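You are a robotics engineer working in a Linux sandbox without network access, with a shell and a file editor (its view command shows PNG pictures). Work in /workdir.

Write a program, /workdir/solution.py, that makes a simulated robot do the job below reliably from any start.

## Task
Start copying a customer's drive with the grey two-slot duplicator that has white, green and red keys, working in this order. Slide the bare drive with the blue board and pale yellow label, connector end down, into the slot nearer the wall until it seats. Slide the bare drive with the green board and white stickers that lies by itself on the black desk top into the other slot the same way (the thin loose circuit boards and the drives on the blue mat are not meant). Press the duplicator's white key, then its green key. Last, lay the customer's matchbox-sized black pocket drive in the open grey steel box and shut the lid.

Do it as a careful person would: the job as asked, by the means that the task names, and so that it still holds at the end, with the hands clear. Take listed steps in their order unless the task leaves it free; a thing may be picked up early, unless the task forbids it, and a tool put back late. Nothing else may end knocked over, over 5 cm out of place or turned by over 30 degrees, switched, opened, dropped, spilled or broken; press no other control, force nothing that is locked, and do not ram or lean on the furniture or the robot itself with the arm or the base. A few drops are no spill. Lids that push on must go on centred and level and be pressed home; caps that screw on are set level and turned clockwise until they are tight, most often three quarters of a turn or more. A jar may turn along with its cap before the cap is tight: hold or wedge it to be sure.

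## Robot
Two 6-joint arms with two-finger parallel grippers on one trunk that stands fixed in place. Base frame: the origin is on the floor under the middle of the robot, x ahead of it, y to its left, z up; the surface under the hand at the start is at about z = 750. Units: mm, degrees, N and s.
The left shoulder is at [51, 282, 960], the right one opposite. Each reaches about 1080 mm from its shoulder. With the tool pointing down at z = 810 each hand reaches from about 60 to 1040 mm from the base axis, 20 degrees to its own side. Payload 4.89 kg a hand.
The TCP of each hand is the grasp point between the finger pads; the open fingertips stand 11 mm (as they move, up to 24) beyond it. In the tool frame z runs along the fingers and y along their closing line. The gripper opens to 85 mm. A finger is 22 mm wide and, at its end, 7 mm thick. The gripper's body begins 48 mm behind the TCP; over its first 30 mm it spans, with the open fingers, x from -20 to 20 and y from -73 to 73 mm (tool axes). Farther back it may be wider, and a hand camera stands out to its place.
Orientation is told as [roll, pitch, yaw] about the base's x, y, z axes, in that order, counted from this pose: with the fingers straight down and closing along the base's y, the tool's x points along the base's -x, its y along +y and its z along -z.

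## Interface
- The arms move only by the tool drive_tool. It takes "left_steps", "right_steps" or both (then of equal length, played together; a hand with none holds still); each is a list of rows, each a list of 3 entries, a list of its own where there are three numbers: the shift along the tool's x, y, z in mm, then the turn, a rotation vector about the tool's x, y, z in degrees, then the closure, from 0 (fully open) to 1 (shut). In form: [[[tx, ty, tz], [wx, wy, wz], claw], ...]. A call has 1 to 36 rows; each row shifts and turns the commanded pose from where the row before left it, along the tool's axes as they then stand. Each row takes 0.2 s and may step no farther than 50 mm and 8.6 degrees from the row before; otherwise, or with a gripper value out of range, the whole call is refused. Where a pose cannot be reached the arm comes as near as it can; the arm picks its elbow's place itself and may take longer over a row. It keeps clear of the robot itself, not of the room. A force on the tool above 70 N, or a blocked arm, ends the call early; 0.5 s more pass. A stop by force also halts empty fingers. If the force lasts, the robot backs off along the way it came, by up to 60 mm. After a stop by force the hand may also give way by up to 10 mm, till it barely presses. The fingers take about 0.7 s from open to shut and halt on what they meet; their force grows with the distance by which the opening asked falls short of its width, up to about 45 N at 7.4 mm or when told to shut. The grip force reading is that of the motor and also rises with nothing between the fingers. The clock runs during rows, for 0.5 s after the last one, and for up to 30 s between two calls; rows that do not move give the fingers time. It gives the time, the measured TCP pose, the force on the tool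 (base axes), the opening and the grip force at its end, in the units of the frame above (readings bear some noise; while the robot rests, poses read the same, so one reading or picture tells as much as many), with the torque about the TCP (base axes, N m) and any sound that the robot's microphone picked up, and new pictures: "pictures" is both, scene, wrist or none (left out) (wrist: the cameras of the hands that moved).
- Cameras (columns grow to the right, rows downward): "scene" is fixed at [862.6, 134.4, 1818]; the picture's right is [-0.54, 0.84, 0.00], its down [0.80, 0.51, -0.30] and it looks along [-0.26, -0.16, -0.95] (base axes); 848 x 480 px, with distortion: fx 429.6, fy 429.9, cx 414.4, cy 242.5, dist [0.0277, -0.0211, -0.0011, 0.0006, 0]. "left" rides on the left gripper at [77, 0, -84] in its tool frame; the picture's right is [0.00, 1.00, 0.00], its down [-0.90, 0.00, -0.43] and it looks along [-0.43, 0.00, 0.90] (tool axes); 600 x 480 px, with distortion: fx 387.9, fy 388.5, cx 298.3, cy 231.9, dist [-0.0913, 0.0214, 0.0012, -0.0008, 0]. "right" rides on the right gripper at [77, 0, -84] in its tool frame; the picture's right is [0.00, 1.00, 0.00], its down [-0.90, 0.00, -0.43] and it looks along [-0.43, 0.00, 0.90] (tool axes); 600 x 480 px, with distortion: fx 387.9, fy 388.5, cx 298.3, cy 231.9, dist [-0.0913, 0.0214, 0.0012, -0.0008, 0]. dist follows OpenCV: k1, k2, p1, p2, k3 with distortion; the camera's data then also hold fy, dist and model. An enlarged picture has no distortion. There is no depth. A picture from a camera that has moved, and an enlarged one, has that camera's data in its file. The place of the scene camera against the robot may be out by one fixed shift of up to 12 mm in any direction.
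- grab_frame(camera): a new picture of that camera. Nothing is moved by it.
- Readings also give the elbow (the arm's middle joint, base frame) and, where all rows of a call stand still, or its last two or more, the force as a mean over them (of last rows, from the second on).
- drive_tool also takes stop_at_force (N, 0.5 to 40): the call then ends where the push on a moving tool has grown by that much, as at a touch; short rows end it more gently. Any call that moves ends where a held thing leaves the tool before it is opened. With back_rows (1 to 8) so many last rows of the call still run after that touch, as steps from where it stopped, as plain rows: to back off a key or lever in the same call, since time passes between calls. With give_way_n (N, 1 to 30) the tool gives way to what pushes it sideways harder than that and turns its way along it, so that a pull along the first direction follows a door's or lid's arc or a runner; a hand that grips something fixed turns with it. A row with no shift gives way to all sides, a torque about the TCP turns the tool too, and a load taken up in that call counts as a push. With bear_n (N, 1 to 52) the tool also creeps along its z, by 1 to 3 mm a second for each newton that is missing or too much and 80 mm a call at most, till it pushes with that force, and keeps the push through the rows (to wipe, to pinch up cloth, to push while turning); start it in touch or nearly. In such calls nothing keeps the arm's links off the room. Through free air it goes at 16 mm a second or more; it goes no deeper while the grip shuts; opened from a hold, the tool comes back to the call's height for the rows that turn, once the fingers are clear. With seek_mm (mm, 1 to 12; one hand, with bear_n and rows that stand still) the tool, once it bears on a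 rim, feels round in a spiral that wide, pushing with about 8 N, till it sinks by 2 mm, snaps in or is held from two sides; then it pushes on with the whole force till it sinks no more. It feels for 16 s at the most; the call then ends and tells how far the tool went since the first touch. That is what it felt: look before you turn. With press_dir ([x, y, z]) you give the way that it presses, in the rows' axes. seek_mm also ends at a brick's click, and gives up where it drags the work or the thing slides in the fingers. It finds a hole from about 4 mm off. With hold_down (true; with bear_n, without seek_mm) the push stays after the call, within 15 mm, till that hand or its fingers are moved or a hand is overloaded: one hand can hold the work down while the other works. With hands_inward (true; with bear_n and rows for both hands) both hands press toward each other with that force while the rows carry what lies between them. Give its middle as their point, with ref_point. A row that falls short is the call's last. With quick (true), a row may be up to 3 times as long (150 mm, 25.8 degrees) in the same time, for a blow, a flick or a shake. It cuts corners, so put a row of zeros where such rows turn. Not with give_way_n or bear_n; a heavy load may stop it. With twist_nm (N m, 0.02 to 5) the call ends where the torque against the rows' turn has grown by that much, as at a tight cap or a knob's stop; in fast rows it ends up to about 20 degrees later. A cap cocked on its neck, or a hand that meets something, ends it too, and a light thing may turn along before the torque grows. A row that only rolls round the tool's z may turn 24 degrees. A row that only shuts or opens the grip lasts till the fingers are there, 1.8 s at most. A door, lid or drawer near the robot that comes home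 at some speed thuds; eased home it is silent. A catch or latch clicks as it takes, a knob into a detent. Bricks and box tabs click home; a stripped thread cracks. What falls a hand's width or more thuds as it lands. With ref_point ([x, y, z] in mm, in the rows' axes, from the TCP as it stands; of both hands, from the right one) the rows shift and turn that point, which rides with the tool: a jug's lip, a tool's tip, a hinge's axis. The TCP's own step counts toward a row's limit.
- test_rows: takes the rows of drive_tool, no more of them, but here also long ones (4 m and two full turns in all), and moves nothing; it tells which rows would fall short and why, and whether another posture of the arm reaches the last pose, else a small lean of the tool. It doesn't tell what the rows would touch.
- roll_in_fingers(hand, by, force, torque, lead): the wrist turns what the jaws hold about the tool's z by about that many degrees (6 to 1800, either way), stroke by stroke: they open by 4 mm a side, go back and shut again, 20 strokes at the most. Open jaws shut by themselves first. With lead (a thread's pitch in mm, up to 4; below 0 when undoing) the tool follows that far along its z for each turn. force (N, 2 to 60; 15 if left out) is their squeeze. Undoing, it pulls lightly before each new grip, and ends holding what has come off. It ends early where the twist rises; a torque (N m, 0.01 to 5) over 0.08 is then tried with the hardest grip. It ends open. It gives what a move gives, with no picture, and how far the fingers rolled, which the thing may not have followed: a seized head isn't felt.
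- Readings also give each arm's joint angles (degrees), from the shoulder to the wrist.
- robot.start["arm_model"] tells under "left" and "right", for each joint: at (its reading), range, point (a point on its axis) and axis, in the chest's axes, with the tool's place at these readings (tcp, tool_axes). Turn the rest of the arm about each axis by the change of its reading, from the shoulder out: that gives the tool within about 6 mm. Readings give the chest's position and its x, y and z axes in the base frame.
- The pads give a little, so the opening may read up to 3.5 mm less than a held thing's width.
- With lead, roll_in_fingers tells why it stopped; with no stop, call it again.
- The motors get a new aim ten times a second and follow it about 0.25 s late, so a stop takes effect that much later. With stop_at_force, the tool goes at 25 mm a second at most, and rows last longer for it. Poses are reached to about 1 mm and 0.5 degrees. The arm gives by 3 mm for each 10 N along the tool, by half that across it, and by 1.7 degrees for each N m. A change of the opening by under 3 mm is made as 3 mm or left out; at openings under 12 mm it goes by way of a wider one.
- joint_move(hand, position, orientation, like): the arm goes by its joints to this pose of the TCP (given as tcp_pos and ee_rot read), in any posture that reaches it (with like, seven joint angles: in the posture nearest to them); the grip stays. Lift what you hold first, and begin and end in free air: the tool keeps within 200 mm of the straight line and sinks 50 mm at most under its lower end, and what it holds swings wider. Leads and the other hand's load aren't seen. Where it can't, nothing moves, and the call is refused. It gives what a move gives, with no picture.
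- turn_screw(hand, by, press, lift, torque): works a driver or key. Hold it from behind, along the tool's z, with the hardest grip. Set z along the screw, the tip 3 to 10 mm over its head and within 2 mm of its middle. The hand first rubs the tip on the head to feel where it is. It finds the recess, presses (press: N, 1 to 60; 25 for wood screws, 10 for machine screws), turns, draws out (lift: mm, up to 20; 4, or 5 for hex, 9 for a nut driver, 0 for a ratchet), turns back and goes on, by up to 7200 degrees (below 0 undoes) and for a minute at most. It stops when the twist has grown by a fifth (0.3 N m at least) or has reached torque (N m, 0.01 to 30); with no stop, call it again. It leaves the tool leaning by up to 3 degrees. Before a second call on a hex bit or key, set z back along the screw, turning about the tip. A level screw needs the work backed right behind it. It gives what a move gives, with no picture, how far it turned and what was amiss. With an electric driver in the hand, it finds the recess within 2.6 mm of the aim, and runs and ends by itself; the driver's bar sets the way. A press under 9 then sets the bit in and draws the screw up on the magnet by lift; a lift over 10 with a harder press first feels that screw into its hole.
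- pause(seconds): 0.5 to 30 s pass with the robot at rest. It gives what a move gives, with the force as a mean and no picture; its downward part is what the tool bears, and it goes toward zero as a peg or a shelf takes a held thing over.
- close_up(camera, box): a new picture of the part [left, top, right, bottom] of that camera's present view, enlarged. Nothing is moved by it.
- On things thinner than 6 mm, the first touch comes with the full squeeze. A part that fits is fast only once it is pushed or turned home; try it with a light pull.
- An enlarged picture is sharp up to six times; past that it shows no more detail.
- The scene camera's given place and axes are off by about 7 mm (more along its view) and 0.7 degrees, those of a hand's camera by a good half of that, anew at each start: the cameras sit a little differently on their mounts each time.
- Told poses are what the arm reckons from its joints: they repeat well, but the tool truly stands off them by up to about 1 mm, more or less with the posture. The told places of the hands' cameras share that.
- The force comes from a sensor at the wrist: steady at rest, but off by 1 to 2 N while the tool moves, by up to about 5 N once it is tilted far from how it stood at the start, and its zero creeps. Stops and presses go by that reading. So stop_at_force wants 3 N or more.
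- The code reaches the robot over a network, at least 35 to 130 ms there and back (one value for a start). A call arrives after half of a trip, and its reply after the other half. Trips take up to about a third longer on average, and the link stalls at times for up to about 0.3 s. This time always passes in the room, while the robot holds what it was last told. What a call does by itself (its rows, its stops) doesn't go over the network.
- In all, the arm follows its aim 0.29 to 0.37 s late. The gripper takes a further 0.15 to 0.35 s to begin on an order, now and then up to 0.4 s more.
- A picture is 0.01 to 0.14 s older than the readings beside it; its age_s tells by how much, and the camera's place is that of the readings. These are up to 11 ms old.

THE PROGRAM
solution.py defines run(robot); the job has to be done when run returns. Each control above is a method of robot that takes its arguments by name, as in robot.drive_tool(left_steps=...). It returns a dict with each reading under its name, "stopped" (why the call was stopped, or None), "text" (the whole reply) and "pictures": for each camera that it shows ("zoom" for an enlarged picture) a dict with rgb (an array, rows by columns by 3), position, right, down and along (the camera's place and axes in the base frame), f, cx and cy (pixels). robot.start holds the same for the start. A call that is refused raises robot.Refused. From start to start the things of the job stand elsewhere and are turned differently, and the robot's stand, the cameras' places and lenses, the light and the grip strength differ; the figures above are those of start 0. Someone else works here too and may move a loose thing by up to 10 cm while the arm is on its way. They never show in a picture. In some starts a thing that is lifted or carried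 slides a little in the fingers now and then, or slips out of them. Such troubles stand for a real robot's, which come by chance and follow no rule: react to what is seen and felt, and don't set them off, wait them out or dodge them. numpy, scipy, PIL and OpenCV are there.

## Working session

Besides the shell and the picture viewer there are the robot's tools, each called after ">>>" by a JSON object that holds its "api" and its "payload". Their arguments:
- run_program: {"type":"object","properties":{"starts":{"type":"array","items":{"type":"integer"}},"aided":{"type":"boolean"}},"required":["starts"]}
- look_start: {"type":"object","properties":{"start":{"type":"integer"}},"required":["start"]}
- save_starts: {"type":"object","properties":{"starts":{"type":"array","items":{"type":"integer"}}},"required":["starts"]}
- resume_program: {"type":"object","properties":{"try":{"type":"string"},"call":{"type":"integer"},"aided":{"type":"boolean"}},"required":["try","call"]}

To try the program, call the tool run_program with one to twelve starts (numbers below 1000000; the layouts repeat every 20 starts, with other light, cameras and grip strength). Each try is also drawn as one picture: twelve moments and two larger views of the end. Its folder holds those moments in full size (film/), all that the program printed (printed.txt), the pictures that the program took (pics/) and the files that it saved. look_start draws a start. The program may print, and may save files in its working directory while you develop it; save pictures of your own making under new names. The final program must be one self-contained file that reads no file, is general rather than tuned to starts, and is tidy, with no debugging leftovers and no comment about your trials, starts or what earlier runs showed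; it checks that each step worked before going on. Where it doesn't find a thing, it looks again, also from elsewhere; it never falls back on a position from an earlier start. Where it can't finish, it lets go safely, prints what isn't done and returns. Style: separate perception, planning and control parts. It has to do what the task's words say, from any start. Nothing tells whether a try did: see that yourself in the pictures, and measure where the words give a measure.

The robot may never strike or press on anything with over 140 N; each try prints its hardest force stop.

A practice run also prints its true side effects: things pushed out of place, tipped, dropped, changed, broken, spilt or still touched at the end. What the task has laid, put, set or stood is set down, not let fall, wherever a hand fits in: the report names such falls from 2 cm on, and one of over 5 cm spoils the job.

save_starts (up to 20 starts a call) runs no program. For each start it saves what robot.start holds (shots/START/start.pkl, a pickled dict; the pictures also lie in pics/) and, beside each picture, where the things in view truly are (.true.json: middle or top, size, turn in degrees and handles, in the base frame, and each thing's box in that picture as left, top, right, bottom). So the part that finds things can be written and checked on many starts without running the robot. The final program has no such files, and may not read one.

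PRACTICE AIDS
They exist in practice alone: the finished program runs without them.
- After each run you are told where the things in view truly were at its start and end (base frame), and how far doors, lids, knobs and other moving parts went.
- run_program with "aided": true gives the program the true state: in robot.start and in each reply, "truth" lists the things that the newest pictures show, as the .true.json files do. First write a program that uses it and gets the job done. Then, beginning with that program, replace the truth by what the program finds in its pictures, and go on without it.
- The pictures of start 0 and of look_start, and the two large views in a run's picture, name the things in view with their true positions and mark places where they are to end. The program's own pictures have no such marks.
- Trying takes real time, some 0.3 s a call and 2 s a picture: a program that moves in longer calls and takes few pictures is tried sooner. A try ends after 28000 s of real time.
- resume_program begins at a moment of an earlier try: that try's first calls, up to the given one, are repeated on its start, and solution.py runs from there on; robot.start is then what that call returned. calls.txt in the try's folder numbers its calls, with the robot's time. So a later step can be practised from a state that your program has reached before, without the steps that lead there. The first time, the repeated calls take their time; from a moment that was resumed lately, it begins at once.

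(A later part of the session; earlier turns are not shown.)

```bash
cd /workdir; cat src/e_plan.py
```

```text
# ======================================================================================
# Planning
# ======================================================================================

FULL_GAP, FINGER_HALF_WIDTH = 85.3, 11.0
CAMERA_PLACE, CAMERA_AXIS = np.array([77.0, 0.0, -84.0]), np.array([-0.43, 0.0, 0.903])
TRAVEL_HEIGHT = 1000.0
POINTING_DOWN = turn(y=180)
OPEN_GAPS = {OLD_DRIVE: 81.0, NEW_DRIVE: 81.0, POCKET_DRIVE: 46.0}
DRIVE_LIFTS, POCKET_LIFT = (25.0, 85.0, 140.0), 48.0
STAGING_X = -165.0
LID_GAP, LID_OVERLAP = 36.0, 14.0

# Places on the desk (x, and y toward the hand's own side) with the yaw, tilt and roll to view them with.
CALIBRATION_LOOKS = ((600, 130, 0, 0, 0), (770, -20, 0, 0, 0), (820, 40, 0, 22, 0), (680, 0, -55, -12, 0),
                     (660, 100, 15, 22, 180), (790, 30, 15, 45, 180))

# Tool poses to go through, later ones that only have to be in reach, and what was chosen to arrive at them.
Plan = namedtuple("Plan", "goals further choice", defaults=((), None))
# A held thing and its pose in the tool's frame.
Load = namedtuple("Load", "shape pose")


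# The hand and its paths

def tool_axes(yaw=0.0, tilt=0.0, roll=0.0):
    """Fingers that lean by tilt from straight down toward yaw. At roll 0 the camera trails, at 180 it leads."""
    return turn(z=yaw) @ turn(y=-tilt) @ POINTING_DOWN @ turn(z=roll)


def fingertip(gap):
    """How far the fingertips stand beyond the TCP; they move on an arc as they close."""
    return np.sqrt(57.15 ** 2 - (gap / 2 - 4.9) ** 2) - 32.0


def finger_bodies(gap):
    """Corners of the two fingers and their links, in the tool's frame."""
    for side in (-1, 1):
        yield block((-13, 13), side * (gap / 2 + np.array([0, 11])), (-30, fingertip(gap) + 2))
        yield block((-21, 21), side * (gap / 2 + np.array([0, 35])), (-50, fingertip(gap) - 33))


def holding(load, pose):
    """The tool pose that brings the load to this pose."""
    return pose @ np.linalg.inv(load.pose)


def touching(point, tilt):
    """The tool pose that sets the lowest edge of the shut, leaning fingertips on the origin of a level pose."""
    return point @ tool_axes(0, tilt) @ shift(-FINGER_HALF_WIDTH * np.sign(tilt), 0, -fingertip(0))


def viewpoint(target, axes, distance):
    """The tool pose from which the camera looks at the target over this distance."""
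    return shift(*target) @ axes @ shift(*-(CAMERA_PLACE + distance * CAMERA_AXIS))


def overlook(target, axes, height=TRAVEL_HEIGHT):
    """The tool pose at this height from which the camera looks at the target."""
    below = viewpoint(target, axes, 0)[2, 3]
    return viewpoint(target, axes, (below - height) / (axes[2, :3] @ CAMERA_AXIS))


def backed_off(tool, distance):
    """The tool pose drawn back along the camera's line of sight."""
    return tool @ shift(*-distance * CAMERA_AXIS)


def line(start, end, stride, angle, long_way=False):
    """Poses along the straight line to the end. The tool's axis swings over directly; it rolls either way round."""
    change = np.linalg.inv(start) @ end
    swing = swing_between([0, 0, 1], change[:3, 2])
    roll = yaw_of(turn(*-swing) @ change)
    roll -= long_way * np.copysign(360, roll)
    count = max(np.linalg.norm(change[:3, 3]) / stride, np.linalg.norm([*swing, roll]) / angle, 1)
    return [start @ shift(*part * change[:3, 3]) @ turn(*part * swing) @ turn(z=part * roll)
            for part in np.linspace(0, 1, int(np.ceil(count)) + 1)[1:]]


def course(start, goals, stride, angle, long_way=False):
    """The start and the poses that lead through the goals; only the first leg may roll the long way round."""
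    poses = [start]
    for leg, goal in enumerate(goals):
        poses += line(poses[-1], goal, stride, angle, long_way and leg == 0)
    return poses


# Keeping clear

# A block to stay clear of: the pose of its middle, and its half sizes.
Obstacle = namedtuple("Obstacle", "pose half")


def obstacle(pose, x, y, z):
    """The block with these ranges in the pose's frame."""
    return Obstacle(pose @ shift(*np.mean([x, y, z], axis=1)), np.ptp([x, y, z], axis=1) / 2)


def obstacles_of(shape, pose):
    """Blocks that fill a thing. The duplicator brings along the room taken by the lamp, monitor and bottle by it."""
    if shape is BOX:
        walls = [obstacle(pose, (66 * side, 70 * side), (-50, 50), (-30, 3)) for side in (-1, 1)]
        walls += [obstacle(pose, (-70, 70), (46 * side, 50 * side), (-30, 3)) for side in (-1, 1)]
        return [*walls, obstacle(pose, (-70, -58), (-20, 20), (-3, 1)),
                obstacle(pose @ lid_pose(LID_OPEN), (0, TAB_REACH + 5), (-58, 58), (-10, 10))]
    if shape is DUPLICATOR:
        abreast = shift(y=pose[1, 3])
        return [obstacle(pose, (-52, 52), (-75, 75), (-shape.height, -3)),
                obstacle(pose, (KEY_X - 7, KEY_X + 7), (RED_KEY - 11, WHITE_KEY + 11), (-3, KEY_TOP)),
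                obstacle(abreast @ shift(925, -428) @ turn(z=45), (-68, 68), (-68, 68), (1075, 1195)),
                obstacle(abreast, (785, 1200), (300, 900), (965, 1400)),
                obstacle(abreast, (990, 1100), (165, 280), (DESK, 1030))]
    return [obstacle(pose, *zip(shape.corners.min(axis=0), shape.corners.max(axis=0)))]


def finger_balls(gap):
    """Balls (x, y, z, radius) that fill the fingers and their links, in the tool's frame."""
    tip = fingertip(gap)
    pads = [(x, side * (gap / 2 + 3.5), tip - back, 4.5) for x in (-7, 7) for side in (-1, 1) for back in (4, 18)]
    links = [(0, side * (gap / 2 + out), tip - back, radius)
             for side in (-1, 1) for out, back, radius in ((8, 45, 13), (12, 70, 20))]
    knuckles = [np.linspace((0, side * (gap / 2 + 18), tip - 51, 14), (0, side * (49 + gap / 14), -63 - gap / 3.5, 14), 3)
                for side in (-1, 1)]
    return np.vstack([pads, links, *knuckles])


def thing_balls(shape, pose):
    """Balls that fill a flat thing at this pose."""
    radius = shape.height / 2
    x, y, _ = np.linspace(shape.corners.min(axis=0) + radius, shape.corners.max(axis=0) - radius, 7).T
    return np.array([(*middle, radius) for middle in carry(pose, block(x, y, [-radius]))])


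def arm_balls(tool, outward):
    """Balls that fill the gripper's body, its camera, the wrist joints and the forearm's end, in the base frame."""
    body = carry(tool, [(0, 0, -back) for back in (95, 135, 175, 215)])
    camera, wrist = carry(tool, [CAMERA_PLACE - 12 * CAMERA_AXIS, (0, 0, -242)])
    leftward = unit(np.cross([0, 0, 1], wrist - [51, 282 * outward, 0]))
    joint = wrist + 100 * unit(np.cross(leftward, tool[:3, 2]))
    return np.c_[[*body, camera, wrist, joint, joint + 127 * outward * leftward], [45, 45, 45, 45, 30, 55, 55, 82]]


def moved_balls(pose, balls):
    return np.c_[carry(pose, balls[:, :3]), balls[:, 3]]


def clearances(obstacles, balls):
    """How far each ball is from each obstacle; below zero where they overlap."""
    frames = np.reshape([pose for pose, _ in obstacles], (-1, 4, 4))
    halves = np.reshape([half for _, half in obstacles], (-1, 1, 3))
    beyond = np.abs((balls[:, :3] - frames[:, None, :3, 3]) @ frames[:, :3, :3]) - halves
    return np.linalg.norm(np.maximum(beyond, 0), axis=2) + np.minimum(beyond.max(axis=2), 0) - balls[:, 3]


class Room:
    """Tells where one arm can be. The fingers and their load may touch the desk; the rest stays over its clutter."""
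    MARGIN, FINGER_FLOOR, ARM_FLOOR = 2.0, DESK - 3, DESK + 23

    def __init__(self, obstacles, outward, gap, load=None):
        self.obstacles, self.outward = obstacles, outward
        self.riding = np.r_[finger_balls(gap), thing_balls(*load)] if load else finger_balls(gap)

    def distances(self, tool):
        """How far each ball is from the desk and from each obstacle."""
        arm = arm_balls(tool, self.outward)
        balls = np.r_[moved_balls(tool, self.riding), arm]
        floors = np.repeat([self.FINGER_FLOOR, self.ARM_FLOOR], [len(self.riding), len(arm)])
        return np.vstack([balls[:, 2] - balls[:, 3] - floors, clearances(self.obstacles, balls)])

    def admits(self, tool):
        return self.distances(tool).min() > self.MARGIN

    def lets_pass(self, poses):
        """Whether the arm can follow these poses. What is close at the first one only has to come no closer."""
        least = np.minimum(self.distances(poses[0]) - 0.5, self.MARGIN)
        return all(np.all(self.distances(pose) > least) for pose in poses[:0:-1])


# Gripping and carrying

# The fingers lean by tilt toward the thing's X, and come from its face or from its back.
Grip = namedtuple("Grip", "tilt roll from_back")


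def grips(tilts, sides=(False, True)):
    """The grips with these tilts in which the camera leads, so that it sees the side that the fingers come from."""
    return [Grip(tilt, roll, from_back) for tilt in tilts for from_back in sides for roll in (0, 180)
            if tilt == 0 or (tilt > 0) == (roll == 180)]


SLOT_GRIPS = grips((35, 42, 55, 70), sides=[False])
ALL_GRIPS = grips((0, 20, -20, 35, -35, 45, -45, 70, -70, 90, -90))


def grasp(shape, pose, grip, gap):
    """The tool pose with the fingers on both long sides of a thing, over its whole thickness."""
    face = pose @ shape.over if grip.from_back else pose
    along = -0.26 * shape.length * (grip.tilt / 90) ** 3
    rise = FINGER_HALF_WIDTH * abs(np.sin(np.radians(grip.tilt))) if abs(grip.tilt) <= 45 else shape.height / 2
    tips = face @ shift(along, 0, rise - shape.height)
    return tips @ tool_axes(0, grip.tilt, grip.roll) @ shift(z=-fingertip(gap))


def gripped(shape, grip):
    """The load that this grip makes of a thing."""
    return Load(shape, np.linalg.inv(grasp(shape, np.eye(4), grip, shape.width)))


def grip_plans(shape, pose, grip, onward=()):
    """Plans to come down on a thing with this grip, such that the hand could then take it through the onward poses."""
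    tool, load = grasp(shape, pose, grip, OPEN_GAPS[shape]), gripped(shape, grip)
    post = backed_off(tool, 110 if lies_flat(shape, pose) else 60)
    rest = [holding(load, later) for later in onward[1:]]
    for swing in low_routes(load, tool, onward[:1], DRIVE_LIFTS[0]) if onward else [[]]:
        for lead in (raised(post, 40), at_height(post, TRAVEL_HEIGHT)):
            yield Plan([lead, post, tool], swing + rest, (grip, onward))


def slipped_poses(tool, load):
    """Poses to which a held thing may have slid or pivoted between the finger pads."""
    return [tool @ shift(z=8) @ turn(y=angle) @ shift(z=-8) @ load.pose @ shift(along, 0, across)
            for angle in range(-24, 25, 6) for along in range(-16, 17, 4) for across in (-4, 0, 4)]


def low_routes(load, start, stops, lift):
    """Two series of tool poses that carry a load, this high over the desk, above the poses that are its stops.

    The load does all its turning on the way to the first stop, one way round or the other.
    """
    def lifted(pose, height):
        return holding(load, raised(pose, DESK + height - bottom_of(load.shape, pose)))

    origin = start @ load.pose
    first_lift = max(lift, bottom_of(load.shape, origin) - DESK + 12)
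    first, last = (Rotation.from_matrix((tool @ POINTING_DOWN)[:3, :3]).as_euler("ZXY", degrees=True)
                   for tool in (start, holding(load, stops[0])))
    short = (last - first + 180) % 360 - 180
    for change in (short, short - [np.copysign(360, short[0]), 0, 0]):
        route = []
        for part in np.linspace(0, 1, 7):
            yaw, cant, pitch = first + part * change
            pose = turn(z=yaw) @ turn(x=cant) @ turn(y=pitch) @ POINTING_DOWN @ load.pose
            pose[:3, 3] = (origin + part * (stops[0] - origin))[:3, 3]
            route.append(lifted(pose, first_lift + part * (lift - first_lift)))
        yield route + [lifted(stop, lift) for stop in stops[1:]]


def drag_plans(shape, pose, clearing, obstacles):
    """Plans to set the shut fingertips on a thing and slide it away from obstacles and toward a clear place.

    A thing that stands on an edge is rather pulled over.
    """
    gap = OPEN_GAPS[shape]
    body, fingers = thing_balls(shape, pose), moved_balls(grasp(shape, pose, ALL_GRIPS[0], gap), finger_balls(gap))

    def merit(way):
        overlap = min(clearances(obstacles, body + [*part * way, 0]).min(initial=0) for part in (0.25, 0.5, 0.75, 1))
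        elbow_room = clearances(obstacles, fingers + [*way, 0]).min(initial=20)
        return 10 * overlap + elbow_room + 0.4 * abs(way @ pose[:3, 2]) - 0.2 * apart(shift(*way) @ pose, clearing)[0]

    best = max((carry(turn(z=yaw), (40, 0, 0)) for yaw in range(0, 360, 30)), key=merit)
    top = shift(*carry(pose, (0, 0, -shape.height / 2))) @ shift(z=shape.height / 2)
    for tilt, yaw in itertools.product((0, 20, 35), (0, 45, -45, 90, -90)):
        touch = touching(top @ turn(z=yaw), tilt)
        yield Plan([raised(touch, 120), raised(touch, 60)], [touch, shift(*best) @ touch])


# The duplicator

def staging_place(duplicator):
    """The pose of a drive that lies before the duplicator, ready to be taken with leaning fingers."""
    return duplicator @ shift(STAGING_X, 0, OLD_DRIVE.height - DUPLICATOR.height)


def drive_in_slot(duplicator, slot, height):
    """The pose of a drive in line with a slot, board to the front, its connector at this height over the top."""
    middle = shift(slot - OLD_DRIVE.height / 2, 0, height + OLD_DRIVE.length / 2)
    return duplicator @ middle @ turn(y=90) @ turn(x=180)


def way_into_slot(duplicator, slot, grip):
    """A drive's poses: before the duplicator with the hand upright, upright itself, over the slot, and seated."""
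    return [staging_place(duplicator) @ shift(-15) @ turn(z=180) @ turn(y=grip.tilt),
            *[drive_in_slot(duplicator, *place) for place in ((-110, 18), (slot, 16), (slot, -SLOT_DEPTH))]]


def better_places(duplicator, drive):
    """Resting poses before the duplicator that bring a drive closer to being taken to its slot, the best first."""
    lying, standing = staging_place(duplicator), drive_in_slot(duplicator, STAGING_X, -DUPLICATOR.height)
    for place in (lying, standing, standing @ OLD_DRIVE.over, lying @ OLD_DRIVE.over):
        if is_near(drive, place, 90, 12):
            return
        yield place
        yield shift(*-70 * duplicator[:3, 1]) @ place


def key_touch(duplicator, key):
    return touching(duplicator @ shift(KEY_X, key, KEY_TOP), 48)


# The box

def box_lookouts(box):
    """Tool poses from which the camera sees the box with its lid past the fingers, from either side."""
    return [box @ shift(50, side * 31, 255) @ tool_axes(side * 90) for side in (1, -1)]


def box_plans(load, start, box):
    """Plans to carry a thing low, round the lid and over a wall, and to lay it on the middle of the box's floor."""
    lying = laid_flat(load.shape, start @ load.pose)
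    detours = [[], [(0, 120)], [(0, -120)], [(110, 150), (0, 120)], [(110, -150), (0, -120)]]
    for yaw, detour in itertools.product(sorted(range(-150, 181, 30), key=abs), detours):
        stops = [shift(*(box @ shift(*place) - lying)[:2, 3]) @ lying @ turn(z=yaw) for place in (*detour, (0, 0))]
        laid = raised(stops[-1], BOX.height + BOX_FLOOR)
        for route in low_routes(load, start, stops, POCKET_LIFT):
            yield Plan([*route, holding(load, laid)], choice=laid)


def lid_cage(box, angle, lean, sideways, roll):
    """The tool pose with the lid's tab loosely between the fingers while the lid stands at this angle.

    The rear finger pushes the lid over; from there on the lid rests on the front finger. The hand
    leans toward the box's front as the lid comes down, by lean in the end, and to the side by sideways.
    """
    tilt = np.interp(angle, [0, 30, 80, LID_OPEN], [lean, lean, 8, -10])
    cant = np.interp(angle, [30, 80], [sideways, 0])
    aside = np.interp(angle, [60, 100], [LID_GAP / 2 - 1, 0])
    overlap = LID_OVERLAP - FINGER_HALF_WIDTH * abs(np.sin(np.radians(cant)))
    tab = box @ shift(*(lid_pose(angle) @ shift(TAB_REACH))[:3, 3])
    return tab @ tool_axes(0, tilt) @ turn(x=cant) @ shift(-aside, 0, overlap - fingertip(LID_GAP)) @ turn(z=roll)


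def lid_plans(box, angle):
    """Plans to go along the lid's arc until it is nearly shut, out from under the tab, and away."""
    leans = ((35, 0), (28, 0), (30, 25), (30, -25), (20, 0), (20, 25), (20, -25), (12, 0))
    for (lean, sideways), roll in itertools.product(leans, (90, -90)):
        arc = [lid_cage(box, part, lean, sideways, roll) for part in (*np.linspace(angle, 8, 11), 1.5)]
        free = shift(*-(5 + LID_OVERLAP * np.sin(np.radians(lean))) * box[:3, 0]) @ arc[-1]
        yield Plan([at_height(arc[0], TRAVEL_HEIGHT)], [*arc, free, raised(shift(*-5 * box[:3, 0]) @ free, 50)])
```

```bash
cd /workdir; cat src/f_hand.py
```

```text
# ======================================================================================
# Control
# ======================================================================================

class Setback(Exception):
    """Something did not go as planned; the step can be tried anew."""


class NoWay(Setback):
    """The hand lacks the reach or the room for what was planned."""


class HemmedIn(Setback):
    """The fingers met something before they were in place."""


class Desk:
    """What is known of the things on the desk."""

    def __init__(self):
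        self.last_seen = {}
        self.left_at = {}  # For the things that have been handled: where they left the fingers.

    def __getitem__(self, shape):
        return self.last_seen[shape]

    @property
    def duplicator(self):
        """The duplicator's pose at its true height rather than at the height at which it appeared."""
        return laid_flat(DUPLICATOR, self[DUPLICATOR])

    def note(self, shape, pose):
        """Only a thing that has been handled can be anything but flat on the desk."""
        flat = shape not in self.left_at or lies_flat(shape, pose)
        self.last_seen[shape] = laid_flat(shape, pose) if flat else pose

    def relocate_duplicator(self, pose):
        """Note that the duplicator has moved, and with it what stands in it."""
        change = pose @ np.linalg.inv(self.duplicator)
        self.last_seen = {shape: change @ old if old[2, 3] > pose[2, 3] - 5 else old
                          for shape, old in self.last_seen.items()}

    def obstacles(self, apart_from=None):
        return [part for shape, pose in self.last_seen.items() if shape is not apart_from
                for part in obstacles_of(shape, pose)]


class Hand:
    """One arm with its gripper and camera."""
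    ROWS_PER_CALL = 36
    SQUEEZE = 10.0  # Enough for the full grip, while the fingers cannot snap shut on something that slips out.

    def __init__(self, robot, side, desk):
        self.robot, self.side, self.desk = robot, side, desk
        self.outward = 1 if side == "left" else -1
        self.reading = robot.start
        self.asked_gap = min(self.gap, FULL_GAP)
        self.mount = np.zeros(6)
        self.load = self.load_width = None
        self.trail = []  # The poses since the load was gripped.
        self.dead_ends = []  # The poses at which the arm met something or the camera lost sight of its aim.

    @property
    def pose(self):
        pose = shift(*self.reading[f"{self.side}_tcp_pos"])
        pose[:3, :3] = Rotation.from_euler("xyz", self.reading[f"{self.side}_ee_rot"], degrees=True).as_matrix()
        return pose @ POINTING_DOWN

    @property
    def gap(self):
        return self.reading[f"{self.side}_finger_gap"]

    # Moving

    def steps(self, poses):
        steps = [step_between(start, end) for start, end in zip(poses, poses[1:])]
        closure = float(1 - self.asked_gap / FULL_GAP)
        return {f"{self.side}_steps": [[step[:3].tolist(), step[3:].tolist(), closure] for step in steps]}

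    def passed(self, poses):
        """Those of the poses that the hand has come through."""
        return poses[:np.argmin([np.hypot(*apart(self.pose, pose)) for pose in poses]) + 1]

    def play(self, poses, **options):
        """Run through the poses. Tells whether the hand met something; raises if its load slips."""
        while len(poses) > 1:
            part = poses[:self.ROWS_PER_CALL + 1]
            self.reading = self.robot.drive_tool(**self.steps(part), **options)
            stop, passed = self.reading["stopped"] or "", self.passed(part)
            if self.load:
                self.trail += passed[1:]
                if "left the tool" in stop or abs(self.gap - self.load_width) > 5:
                    self.give_up_load()
            if "left the tool" in stop:  # Empty fingers that spring back from the desk feel like that too.
                poses = course(self.pose, poses[min(len(passed), len(poses) - 1):], 45.0, 8.2)
            elif stop or "leant on" in self.reading["text"]:
                return True
            else:
                poses = poses[self.ROWS_PER_CALL:]
        return False

    def give_up_load(self):
        """Get the fingers clear of a load that has slipped. If they have caught it anew, they set it down first."""
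        load, self.load = self.load, None
        self.desk.left_at[load.shape] = (self.trail[-3:][0] @ load.pose)[:2, 3]  # The arm stops two rows late.
        self.hold_still(4)
        if self.gap > self.asked_gap + 3:
            self.feel(at_height(self.pose, DESK), force=6)
        self.let_go()
        raise Setback(f"the {load.shape.name} slipped out of the fingers")

    def hold_still(self, rows, **options):
        self.play([self.pose] * (rows + 1), **options)

    def move(self, *goals, stride=40.0, long_way=False):
        """Go through free air, more slowly with a load. If the arm does not get there, it goes back."""
        stride, angle = (min(stride, 25.0), 6.0) if self.load else (stride, 8.0)
        poses = course(self.pose, goals, stride, angle, long_way)
        if self.play(poses) or apart(self.pose, goals[-1])[0] > 8:
            self.dead_ends.append(self.pose)
            self.play(course(self.pose, self.passed(poses)[::-1], stride + 1, angle + 0.5))
            raise Setback(f"the {self.side} arm did not get through")

    def feel(self, *goals, force, stride=5.0):
        """Go until the push on the tool has grown by force, and tell whether it did."""
        return self.play(course(self.pose, goals, stride, 2.0), stop_at_force=force)

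    def reaches(self, goals, long_way=False):
        try:
            answer = self.robot.test_rows(**self.steps(course(self.pose, goals, 400.0, 60.0, long_way)))
        except self.robot.Refused:
            return False
        return "every row is in reach" in answer

    def set_out(self, plans, upto=None):
        """Go through the goals, up to a given one, of the first plan that has room and is in reach; give that plan."""
        room = Room(self.desk.obstacles(), self.outward, self.gap, self.load)
        dead_ends = [end for end in self.dead_ends if not is_near(end, self.pose, 40, 15)]
        for plan in plans:
            for long_way in (False, True) if room.lets_pass([self.pose, *plan.goals]) else ():
                poses = course(self.pose, plan.goals, 15.0, 10.0, long_way)
                if (room.lets_pass(poses) and not any(is_near(pose, end, 20, 8) for end in dead_ends for pose in poses)
                        and self.reaches([*plan.goals, *plan.further], long_way)):
                    self.move(*plan.goals[:upto], long_way=long_way)
                    return plan
        raise NoWay(f"the {self.side} hand has no way to its goal")

    def go_to_any(self, poses):
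        self.set_out(Plan([pose]) for pose in poses)

    def rise(self, height=TRAVEL_HEIGHT):
        """Go straight up; toward the robot or back along the fingers as well if that cannot be done."""
        if self.pose[2, 3] < height - 5:
            above = at_height(self.pose, height)
            try:
                self.go_to_any([above, shift(-100) @ above, at_height(self.pose @ shift(z=-150), height)])
            except NoWay:
                self.feel(above, force=10)

    def park(self):
        self.rise()
        self.go_to_any(shift(420, 420 * self.outward, height) @ tool_axes() for height in (1120, 1060))

    # Looking

    def look(self):
        self.hold_still(1, pictures="wrist")
        return self.view()

    def view(self):
        """The picture just taken, with the fingers left out."""
        view = View(self.reading["pictures"][self.side], self.mount)
        for body in finger_bodies(self.gap):
            view.hide(carry(self.pose, body))
        return view

    def calibrate(self):
        """Look at the desk from several sides to learn how the camera really sits on the hand."""
        views = []
        for back in (0, 70):
            for x, y, yaw, tilt, roll in CALIBRATION_LOOKS:
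                post = overlook((x - back, y * self.outward, DESK), tool_axes(yaw * self.outward, tilt, roll))
                with suppress(NoWay):
                    self.go_to_any([post])
                    views.append(self.look())
            mount = calibrate_mount(views)
            if mount is not None:
                self.mount = mount
                return
        raise Setback(f"the {self.side} camera could not be calibrated")

    def survey(self, place, yaw=None, height=TRAVEL_HEIGHT):
        """A view of a place on the desk: aslant toward a yaw, or else as steep as is handy."""
        self.rise()
        tilt = np.interp(place[0], [350, 600, 800, 1050], [-15, 0, 0, 18]) if yaw is None else 18
        posts = (overlook((*place, DESK), tool_axes(yaw or 0, tilt + more), height) for more in (0, 12, -12, 24))
        self.set_out(Plan([at_height(post, TRAVEL_HEIGHT), post]) for post in posts)
        return self.look()

    def see_load(self, view):
        """Note how the held drive sits in the fingers, and leave it out of the view."""
        shape = self.load.shape
        pose = locate_drive_near(view, shape, slipped_poses(self.pose, self.load))
        if pose is None:
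            raise Setback(f"the {shape.name} does not sit in the fingers as it should")
        self.load = Load(shape, np.linalg.inv(self.pose) @ pose)
        view.hide(carry(pose, 1.03 * shape.corners))

    # Handling things

    def open_to(self, gap):
        self.load, self.asked_gap = None, gap
        self.hold_still(3)

    def touch_down(self, goal, early=5.0):
        """Sink until the tool touches about at the goal."""
        if self.feel(raised(goal, early + 3), force=6):
            raise HemmedIn(f"something is in the way of the {self.side} hand")
        if not self.feel(raised(goal, -10), force=4, stride=1.0):
            raise Setback(f"the {self.side} hand did not touch where it should")

    def grip(self, shape, grip):
        """Bring the open fingers to both sides of a thing and shut them. Beside a flat one they feel for the desk."""
        pose = self.desk[shape]
        shut = grasp(shape, pose, grip, shape.width)
        if lies_flat(shape, pose):
            self.touch_down(grasp(shape, pose, grip, self.gap))
            above = self.pose[2, 3] - grasp(shape, pose, grip, self.gap)[2, 3]
            if above > 7:  # More than a cloth under the thing explains.
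                raise HemmedIn(f"the fingers did not get down beside the {shape.name}")
            self.move(raised(shut, above + 3))
            self.move(raised(shut, above + 0.7))
        elif self.feel(shut @ shift(z=-45), shut @ shift(z=-1.5), force=5, stride=3.0):
            self.move(self.pose @ shift(z=-30), stride=10.0)
            raise HemmedIn(f"the fingers did not get in beside the {shape.name}")
        self.asked_gap = shape.width - self.SQUEEZE
        self.hold_still(5)
        caught = self.gap
        if abs(caught - shape.width) > 4:
            self.let_go()
            raise Setback(f"the fingers closed to {caught:.0f} mm, not on the {shape.name}")
        self.load, self.load_width, self.trail = Load(shape, np.linalg.inv(self.pose) @ pose), caught, [self.pose]
        self.desk.left_at[shape] = self.desk.last_seen.pop(shape)[:2, 3]

    def let_go(self):
        """Open just wide enough and draw back along the fingers."""
        if self.load:
            shape, pose = self.load.shape, self.pose @ self.load.pose
            self.desk.left_at[shape] = pose[:2, 3]
            self.desk.note(shape, pose)
        self.open_to(min(max(self.gap, self.asked_gap + self.SQUEEZE) + 14, FULL_GAP))
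        self.move(self.pose @ shift(z=-45), stride=10.0)

    def set_down(self, pose):
        """Lower the load to this pose, and let go once it bears there."""
        self.touch_down(holding(self.load, pose), early=12.0)
        self.let_go()

    def put_back(self):
        """Take the load back the way it came, a little higher in case it has slid, and set it down where it was."""
        origin = self.trail[0]
        self.move(*(raised(pose, 15) for pose in self.trail[::-1]))
        self.feel(origin, raised(origin, -6), force=10, stride=2.0)
        self.let_go()

    def drag(self, touch, end):
        """Set the shut fingertips lightly on a thing and slide it along."""
        self.touch_down(touch, early=45.0)
        self.hold_still(6, bear_n=6)
        self.play(course(self.pose, [at_height(end, self.pose[2, 3])], 3.0, 2.0), bear_n=6)
        self.move(raised(self.pose, 30), stride=10.0)
```

```bash
cd /workdir; cat src/g_job.py; cat src/z_dev.py
```

```text
class Scout:
    """Points the cameras at things and notes on the desk where they are."""
    SCENE_TILES = ((950, 0), (700, 0), (420, -40))
    SWEEP = ((800, -60), (800, 140), (1000, 50), (600, -120), (600, 120), (400, -120), (400, 100))

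    def __init__(self, robot, desk):
        self.robot, self.desk = robot, desk

    def overview(self, shapes):
        """The rough poses of those of the things that the scene camera sees."""
        whole = View(self.robot.start["pictures"]["scene"])
        found = {}
        for tile in self.SCENE_TILES:
            missing = [shape for shape in shapes if shape not in found]
            if missing:
                middle = np.array([*tile, DESK])
                pixel, radius = whole.project(middle), 250 * whole.scale(middle)
                box = np.clip([pixel - radius, pixel + radius], 0, whole.rgb.shape[1::-1]).astype(int)
                view = View(self.robot.close_up(camera="scene", box=box.ravel().tolist())["pictures"]["zoom"])
                poses = {shape: locate(view, shape, tile, 270, FROM_AFAR) for shape in missing}
                found.update({shape: pose for shape, pose in poses.items() if pose is not None})
        return found

    def leads(self, hand, shape):
        """Places to look for a thing, the likeliest first. Where it fell is viewed from all sides, and closely."""
        if shape in self.desk.last_seen:
            yield [self.desk[shape][:2, 3]]
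        if shape in self.desk.left_at:
            place, height = self.desk.left_at[shape], min(TRAVEL_HEIGHT, DESK + 2.7 * shape.length)
            yield [place]
            yield from ([place, yaw, height] for yaw in (0, 60, -60, 120, -120, 180))
        hand.park()
        yield from ([pose[:2, 3]] for pose in self.overview([shape]).values())
        yield from ([place] for place in self.SWEEP)

    def find(self, hand, shape):
        search = locate_fallen if shape in self.desk.left_at else locate
        for place, *slant in self.leads(hand, shape):
            with suppress(NoWay):
                pose = search(hand.survey(place, *slant), shape, place, 190)
                if pose is not None:
                    self.desk.note(shape, pose)
                    return
        if shape.back and shape in self.desk.last_seen:
            self.desk.left_at[shape] = self.desk.last_seen.pop(shape)[:2, 3]
        raise Setback(f"the {shape.name} was not found")

    def find_again(self, hand, shape):
        """Note the exact pose of a loose thing that should still be where it was last seen."""
        check = confirm_fallen if shape in self.desk.left_at else confirm
        pose, _ = check(hand.look(), shape, self.desk[shape], expected=True)
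        if pose is None:
            hand.dead_ends.append(hand.pose)
            raise Setback(f"the {shape.name} is not to be seen where it was")
        self.desk.note(shape, pose)

    def see_duplicator(self, view):
        """Note the duplicator's pose as it appears in a view in which drives may hide parts of it."""
        top = DESK + DUPLICATOR.height
        for shape in self.desk.last_seen.keys() & {OLD_DRIVE, NEW_DRIVE}:
            corners = carry(self.desk[shape], 1.05 * shape.corners)
            if corners[:, 2].max() > top:
                view.hide(np.maximum(corners, [-np.inf, -np.inf, top]))
        pose, _ = confirm(view, DUPLICATOR, self.desk[DUPLICATOR], (20, 20, 4, 0.3, 0.3, 10), expected=True)
        if pose is None:
            raise Setback("the duplicator is no longer where it was")
        self.desk.last_seen[DUPLICATOR] = level(pose[:3, 3], yaw_of(pose))

    def inspect_duplicator(self, hand):
        """A close view of the duplicator's top and front. A drive that has gone astray may hide too much of it."""
        for attempt in range(3):
            if attempt == 2 or DUPLICATOR not in self.desk.last_seen:
                self.find(hand, DUPLICATOR)
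            duplicator = self.desk[DUPLICATOR]
            post = viewpoint(carry(duplicator, (-15, 0, 5)), tool_axes(yaw_of(duplicator), 28), 220)
            hand.rise(post[2, 3])
            hand.set_out(Plan([at_height(post, height), post])
                         for height in (max(post[2, 3], hand.pose[2, 3]), TRAVEL_HEIGHT))
            with suppress(Setback):
                self.see_duplicator(hand.look())
                return hand.view()
            pose = locate(hand.view(), DUPLICATOR, duplicator[:2, 3], 120, expected=True)
            if pose is not None and not is_near(pose, duplicator, 4, 3):
                self.desk.relocate_duplicator(pose)
            elif self.desk.left_at:
                return hand.view()
        raise Setback("the duplicator cannot be made out")

    def look_into_slots(self, hand, shape):
        """The slot in which a drive stands and how far above its seat, or None and 0."""
        view = self.inspect_duplicator(hand)
        duplicator = self.desk[DUPLICATOR]
        for slot in (NEAR_SLOT, FAR_SLOT) if shape in self.desk.left_at else ():
            view.hide(carry(duplicator, block((-52, slot - 6), (-75, 75), (-DUPLICATOR.height, 1))))
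            guesses = [drive_in_slot(duplicator, slot, height) for height in np.arange(-SLOT_DEPTH, 0, 3.0)]
            pose = locate_drive_near(view, shape, guesses)
            if pose is not None and any(is_near(pose, guess, 6, 8) for guess in guesses):
                standoff = pose[2, 3] - guesses[0][2, 3]
                self.desk.note(shape, raised(guesses[0], standoff))
                return slot, standoff
        return None, 0.0

    def look_at_box(self, hand):
        """A view of the whole box and its lid from above."""
        hand.rise()
        hand.go_to_any(sorted(box_lookouts(self.desk[BOX]), key=lambda post: apart(post, hand.pose)[1]))
        return hand.look()

    def inspect_box(self, hand):
        """A view of the open box from above, and the angle of its lid."""
        for attempt in range(3):
            if attempt == 2 or BOX not in self.desk.last_seen:
                self.find(hand, BOX)
            view, before = self.look_at_box(hand), self.desk[BOX]
            box = locate(view, BOX, before[:2, 3], 120, expected=True)
            if box is not None:
                self.desk.note(BOX, box)
                angle = lid_angle(view, box)
                if angle is not None and is_near(box, before, 25, 15):
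                    return view, angle
        raise Setback("the open box cannot be made out")

    def sees_box_shut(self, hand):
        return locate(self.look_at_box(hand), SHUT_BOX, self.desk[BOX][:2, 3], 120) is not None


class Job:
    """The steps of the task. Each one looks afresh, checks its result, and may be called again after a setback."""
    ATTEMPTS = 8

    def __init__(self, robot):
        self.robot, self.desk = robot, Desk()
        self.scout = Scout(robot, self.desk)
        self.left, self.right = Hand(robot, "left", self.desk), Hand(robot, "right", self.desk)

    # Picking things up

    def take(self, hand, shape, plans):
        """Lift a thing by the first of these plans that can be followed, and give the onward poses of that plan."""
        hand.open_to(OPEN_GAPS[shape])
        grip, onward = hand.set_out(plans, upto=2).choice
        self.scout.find_again(hand, shape)
        if lies_flat(shape, self.desk[shape]):
            hand.move(backed_off(grasp(shape, self.desk[shape], grip, OPEN_GAPS[shape]), 35))
            self.scout.find_again(hand, shape)
        try:
            hand.grip(shape, grip)
        except HemmedIn:
            self.drag_free(hand, shape)
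            raise
        hand.move(raised(hand.pose, 12), stride=6.0)
        return onward

    def drag_free(self, hand, shape):
        """Slide a thing that the fingers cannot get at a little way toward the clear place before the duplicator."""
        self.scout.find(hand, shape)
        hand.open_to(0)
        pose, clearing = self.desk[shape], staging_place(self.desk[DUPLICATOR])
        plan = hand.set_out(drag_plans(shape, pose, clearing, self.desk.obstacles(apart_from=shape)))
        hand.drag(*plan.further)

    def swing_drive(self, first, *later):
        """Bring the drive that was just lifted low over the desk to above the first pose, and see how it sits."""
        hand = self.left
        further = [holding(hand.load, pose) for pose in later]
        hand.set_out(Plan(route, further) for lift in DRIVE_LIFTS
                     for route in low_routes(hand.load, hand.pose, [first], lift))
        hand.see_load(hand.look())

    def rearrange(self, shape):
        """Set a drive that cannot be taken straight to its slot down in a handier way."""
        hand, pose, obstacles = self.left, self.desk[shape], self.desk.obstacles(apart_from=shape)

        def has_room(place, grip):
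            load = gripped(shape, grip)
            return Room(obstacles, hand.outward, OPEN_GAPS[shape], load).admits(holding(load, place))

        plans = (plan for place in better_places(self.desk.duplicator, pose) for grip in ALL_GRIPS
                 if has_room(place, grip) for plan in grip_plans(shape, pose, grip, [place, place]))
        try:
            onward = self.take(hand, shape, plans)
        except NoWay:
            self.drag_free(hand, shape)
            raise
        self.swing_drive(*onward)
        hand.set_down(onward[0])
        hand.rise()

    # The drives

    def fetch_drive(self, shape, slot):
        """Take a drive from the desk, turn it, stand it upright and bring it over its slot."""
        hand = self.left
        self.scout.find(hand, shape)
        for _ in range(5):
            plans = (plan for grip in SLOT_GRIPS for plan in
                     grip_plans(shape, self.desk[shape], grip, way_into_slot(self.desk[DUPLICATOR], slot, grip)))
            try:
                onward = self.take(hand, shape, plans)
            except NoWay:
                self.rearrange(shape)
            else:
                self.swing_drive(*onward)
                hand.move(*(holding(hand.load, pose) for pose in onward[1:3]))
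                return
        raise Setback(f"the {shape.name} cannot be taken")

    def regrip(self, shape):
        """Take hold of a drive that stands in a slot."""
        hand = self.left
        hand.open_to(OPEN_GAPS[shape])
        plans = (plan for grip in SLOT_GRIPS for plan in grip_plans(shape, self.desk[shape], grip))
        grip, _ = hand.set_out(plans, upto=2).choice
        hand.grip(shape, grip)

    def enter_slot(self, slot):
        """Line the held drive up with the slot by sight and lower its end into it."""
        hand = self.left

        def tool(height, ahead=0.0, aside=0.0):
            return holding(hand.load, drive_in_slot(self.desk[DUPLICATOR] @ shift(y=aside), slot + ahead, height))

        def line_up():
            for _ in range(3):
                view = hand.look()
                hand.see_load(view)
                self.scout.see_duplicator(view)
                if is_near(at_height(hand.pose, tool(0)[2, 3]), tool(0), 3, 2):
                    break
                hand.move(tool(12), stride=10.0)

        for miss in ((0, 0), (0, 0), (1.5, 0), (-1.5, 0), (0, 1.5), (0, -1.5), (3, 0), (-3, 0)):
            line_up()
            hand.move(tool(7, *miss))
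            hand.move(tool(4, *miss))
            if not hand.feel(tool(-10, *miss), force=4, stride=1.0):
                return
            hand.move(raised(hand.pose, 12), stride=4.0)
        raise Setback(f"the {hand.load.shape.name} does not enter its slot")

    def push_home(self, slot):
        """Push the held drive straight down until it bears, and let go of it."""
        hand = self.left
        seat = at_height(hand.pose, holding(hand.load, drive_in_slot(self.desk[DUPLICATOR], slot, -SLOT_DEPTH))[2, 3])
        if hand.pose[2, 3] < seat[2, 3] + 8 or not hand.feel(raised(seat, 6), force=10, stride=2.0):
            hand.feel(raised(seat, -18), force=12, stride=1.0)
        hand.let_go()

    def load_drive(self, shape, slot):
        hand = self.left
        found, standoff = self.scout.look_into_slots(hand, shape)
        if found == slot and standoff < 2:
            return
        if found is None:
            self.fetch_drive(shape, slot)
        else:
            self.regrip(shape)
        if found not in (None, slot):
            hand.move(*(holding(hand.load, drive_in_slot(self.desk[DUPLICATOR], place, 16)) for place in (found, slot)),
                      stride=4.0)
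        if found != slot:
            self.enter_slot(slot)
        self.push_home(slot)
        found, standoff = self.scout.look_into_slots(hand, shape)
        if found != slot or standoff >= 2:
            raise Setback(f"the {shape.name} is not seated")

    # The keys

    def press_key(self, key, before, after):
        """Press a key if the display reads as it should before, and see that it then reads as it should after."""
        hand = self.left
        view = self.scout.inspect_duplicator(hand)
        if read_display(view, self.desk[DUPLICATOR]) == before:
            hand.open_to(0)
            hand.move(raised(key_touch(self.desk.duplicator, key), 35))
            self.scout.see_duplicator(hand.look())
            touch = key_touch(self.desk.duplicator, key)
            hand.move(raised(touch, 8), stride=10.0)
            hand.feel(raised(touch, -10), force=6, stride=1.0)
            hand.move(raised(touch, 25), stride=10.0)
            view = self.scout.inspect_duplicator(hand)
        word = read_display(view, self.desk[DUPLICATOR])
        if word not in after:
            raise Setback(f"the display reads {word or 'no known word'}")

    # The box

    def pocket_drive_is_stowed(self):
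        view, _ = self.scout.inspect_box(self.right)
        return POCKET_DRIVE in self.desk.left_at and holds_pocket_drive(view, self.desk[BOX])

    def stow_pocket_drive(self):
        hand = self.right
        if self.pocket_drive_is_stowed():
            return
        self.scout.find(hand, POCKET_DRIVE)
        pose, box = self.desk[POCKET_DRIVE], self.desk[BOX]
        try:
            self.take(hand, POCKET_DRIVE, (plan for grip in ALL_GRIPS for plan in grip_plans(POCKET_DRIVE, pose, grip)))
        except NoWay:
            self.drag_free(hand, POCKET_DRIVE)
            raise
        laid = hand.set_out(box_plans(hand.load, hand.pose, box), upto=-1).choice
        if has_moved(hand.look(), BOX, box):
            raise Setback("the box is no longer where it was")
        hand.set_down(laid)
        if not self.pocket_drive_is_stowed():
            raise Setback("the pocket drive is not in the box")

    def shut_lid(self):
        hand = self.right
        if self.scout.sees_box_shut(hand):
            return
        _, angle = self.scout.inspect_box(hand)
        hand.open_to(LID_GAP)
        first, *arc, last, free, clear = hand.set_out(lid_plans(self.desk[BOX], angle)).further
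        hand.move(first @ shift(z=-32))
        if has_moved(hand.look(), BOX, self.desk[BOX]):
            raise Setback("the box is no longer where it was")
        if hand.feel(first, force=4, stride=2.0) or hand.feel(*arc, force=10):
            hand.move(hand.pose @ shift(z=-50), stride=10.0)
            raise Setback("the fingers met something at the lid")
        hand.move(last, stride=1.5)
        hand.move(free, stride=0.8)
        hand.move(clear, stride=10.0)
        if not self.scout.sees_box_shut(hand):
            raise Setback("the lid is not shut")

    # The whole

    def prepare(self):
        self.right.park()
        self.left.park()
        self.desk.last_seen.update(self.scout.overview([DUPLICATOR, OLD_DRIVE, NEW_DRIVE, POCKET_DRIVE, BOX]))
        self.left.calibrate()

    def change_hands(self):
        self.left.park()
        self.right.calibrate()

    def free_hands(self):
        """Put back what is still held, or else set it down where it is, and get the hands up."""
        for hand in (self.left, self.right):
            with suppress(Setback, self.robot.Refused):
                if hand.load:
                    hand.put_back()
            with suppress(Setback, self.robot.Refused):
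                if hand.load:
                    hand.feel(at_height(hand.pose, DESK), force=6)
                    hand.let_go()
                hand.rise()

    def achieve(self, name, step):
        """Try a step until it has worked, and tell whether it did."""
        for hand in (self.left, self.right):
            hand.dead_ends.clear()
        for _ in range(self.ATTEMPTS):
            try:
                step()
                return True
            except (Setback, self.robot.Refused) as setback:
                print(f"Setback while trying to {name}: {setback}")
                self.free_hands()
        return False

    def withdraw(self):
        for hand in (self.left, self.right):
            with suppress(Setback, self.robot.Refused):
                hand.park()


def run(robot):
    job = Job(robot)
    steps = [("look over the desk", job.prepare),
             ("seat the blue drive in the far slot", lambda: job.load_drive(OLD_DRIVE, FAR_SLOT)),
             ("seat the green drive in the near slot", lambda: job.load_drive(NEW_DRIVE, NEAR_SLOT)),
             ("press the white key", lambda: job.press_key(WHITE_KEY, "STANDBY", ["READY"])),
             ("press the green key", lambda: job.press_key(GREEN_KEY, "READY", ["CLONING", "CLONED"])),
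             ("change hands", job.change_hands),
             ("lay the pocket drive in the box", job.stow_pocket_drive),
             ("shut the lid", job.shut_lid)]
    while steps and job.achieve(*steps[0]):
        steps.pop(0)
    job.withdraw()
    print("Not done: " + "; ".join(name for name, _ in steps) if steps else "All steps are done.")


# ---- development logging (not part of the final program)
import pickle, traceback, sys, os, time, random
np.set_printoptions(precision=1, suppress=True, linewidth=220)
_LOG = open("log.txt", "w")
_S = dict(n=0, p=0, truth={}, pics=[], drop=None)
def _w(*a): print(*a, file=_LOG, flush=True)
def _stack():
    fr = sys._getframe(); names = []; hand = None
    while fr:
        if isinstance(fr.f_locals.get("self"), Hand) and hand is None: hand = fr.f_locals["self"]
        if fr.f_code.co_name not in ("_stack", "call", "call1", "play", "hold_still", "run", "_run", "<lambda>", "wrap", "<module>", "_run_code", "achieve", "go_to_any", "_run_module_as_main"): names.append(fr.f_code.co_name)
        fr = fr.f_back
    return names, hand
class _Robot:
    def __init__(s, r):
        s.r = r; s.start = r.start; s.Refused = r.Refused; s.note(r.start)
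        if "scene" not in s.start["pictures"]: s.start = dict(s.start, pictures=s.grab_frame(camera="scene")["pictures"])
    def note(s, r):
        for t in r.get("truth") or []: _S["truth"][t["name"] + ("" if "centre" in t else "_top")] = t
    def __getattr__(s, name):
        def call1(**kw):
            _S["n"] += 1
            r = getattr(s.r, name)(**kw); s.note(r)
            if r.get("pictures"): _S["p"] += 1
            if name == "drive_tool":
                k = "left" if "left_steps" in kw else "right"
                ex = [x for x in r["text"].split("\n") if not x.startswith(("left_", "right_", "chest", "t:", "stopped", "truth", "hardest", "stops so")) and "joints allow" not in x and "picture" not in x]
                names, _ = _stack()
                if "look" not in names[:2] or r["stopped"]: _w(f"#{_S['n']} t{r['t']:.0f} {k[0]} {'<'.join(names[:3])} n{len(kw[k+'_steps'])}", np.array(r[k + "_tcp_pos"]), np.array(r[k + "_ee_rot"]), "F", np.array(r.get(k + "_mean force", r[k + "_ft_force"])),
                   "gap", r[k + "_finger_gap"], r[k + "_grip_force"], ("STOP " + r["stopped"][8:60]) if r["stopped"] else "", *[x[:90] for x in ex])
            elif name == "test_rows" and "every row is in reach" not in r: _w(f"#{_S['n']} test", r["text"][28:110])
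            return r
        def call(**kw):
            d = _S["drop"]
            if d and name == "drive_tool":
                names, hand = _stack(); key = hand.side + "_steps"
                if hand.load and hand.load.shape is d[0] and d[1] in names[:3] and "look" not in names and len(kw[key]) >= d[3]:
                    _S["drop"] = _S["more"].pop(0) if _S.get("more") else None
                    k = max(1, int(d[2] * len(kw[key])) if d[2] > 0 else len(kw[key]) + d[2]); z = [0., 0., 0.]
                    k = min(k, 30); opened = max(0., 1 - (hand.gap + 7) / FULL_GAP)
                    later = [[a, b, opened] for a, b, _ in kw[key][k:k + 4]]; later += [[z, z, opened]] * (2 - len(later))
                    _w("DROP", d[0].name, d[1], k, "of", len(kw[key]))
                    r = call1(**{key: kw[key][:k] + later + [[z, z, kw[key][0][2]]] * 1})
                    return dict(r, stopped="stopped: the held thing left the tool")
            return call1(**kw)
        return call
def _truth(shape):
    T = _S["truth"]
    try:
        if shape in (OLD_DRIVE, NEW_DRIVE):
            t = T["old customer drive" if shape is OLD_DRIVE else "new blank drive"]
            return level([*t["centre"][:2], 759.5], t["yaw"] - 90) if t["tilt"] < 3 and t["centre"][2] < 757 else (t["centre"], t["yaw"], t["tilt"])
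        if shape is POCKET_DRIVE:
            t = T["small pocket drive"]; return level([*t["centre"][:2], t["centre"][2] + 5], t["yaw"] + 90) @ shift(-4) if t["tilt"] < 3 else (t["centre"], t["yaw"], t["tilt"])
        if shape is DUPLICATOR:
            t = T["duplicator's target bay_top"]; return level([*t["top"][:2], 808], t["yaw"] + 90) @ shift(6)
        if shape is BOX:
            t = T["steel drive box_top"]; return level([*t["top"][:2], 780.5], t["yaw"] + 90) @ shift(-7)
    except KeyError: return None
_confirm = confirm
def confirm(view, shape, guess, freedom=ON_DESK, expected=False):
    pose, score = _confirm(view, shape, guess, freedom, expected)
    if pose is not None or sys._getframe(1).f_code.co_name not in ("<genexpr>", "search", "confirm_fallen") or expected and sys._getframe(1).f_code.co_name == "confirm_fallen":
        face, over = shape.face_toward(view, guess)
        f = fit(view, face.edges, fit(view, face.edges, guess @ over, freedom, 5.).pose, freedom, 2.); T = _truth(shape); P = f.pose @ over
        _w("   ", f"p{_S['p']}", face.name, "OK" if pose is not None else "NO", f"like {likeness(view, face, f.pose):.2f} sup {f.support:.2f} shown {f.shown:.2f}",
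           *(("err", step_between(T, P)) if isinstance(T, np.ndarray) else ("mid", carry(P, (0, 0, -4.75)), "X", P[:3, 0] * 57.3, "Z", P[:3, 2] * 57.3, "true", T)))
        _S["pics"].append((_S["p"], face.name, guess, f.pose, np.packbits(view.clear), view.pose))
    return pose, score
def _logged(name):
    f = globals()[name]
    def wrap(*a, **k):
        r = f(*a, **k); _w("    ", name, "->", r); return r
    globals()[name] = wrap
for _n in ("calibrate_mount", "lid_angle", "read_display", "holds_pocket_drive", "has_moved"): _logged(_n)
_see_load = Hand.see_load
def see_load(self, view):
    before = self.load.pose; _see_load(self, view); _w("     slid", step_between(before, self.load.pose))
Hand.see_load = see_load
_survey = Hand.survey
def survey(self, place, *a):
    v = _survey(self, place, *a); _S.setdefault("surveys", []).append((_S["p"], np.array(place), np.packbits(v.clear), v.pose, dict(_S["truth"]))); return v
Hand.survey = survey
_take = Hand.grip
def _grip(self, shape, grip):
    _w("    ", shape.name, grip); return _take(self, shape, grip)
Hand.grip = _grip
_print = print
def print(*a, **k):
    _print(*a, **k)
    if "file" not in k: _w("PRINT", *a)
_run = run
def run(robot):
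    try: _run(_Robot(robot))
    except Exception: _w(traceback.format_exc()); _print(traceback.format_exc()[-600:])
    pickle.dump(_S["pics"], open("fits.pkl", "wb")); pickle.dump(_S.get("surveys", []), open("surveys.pkl", "wb"))
```

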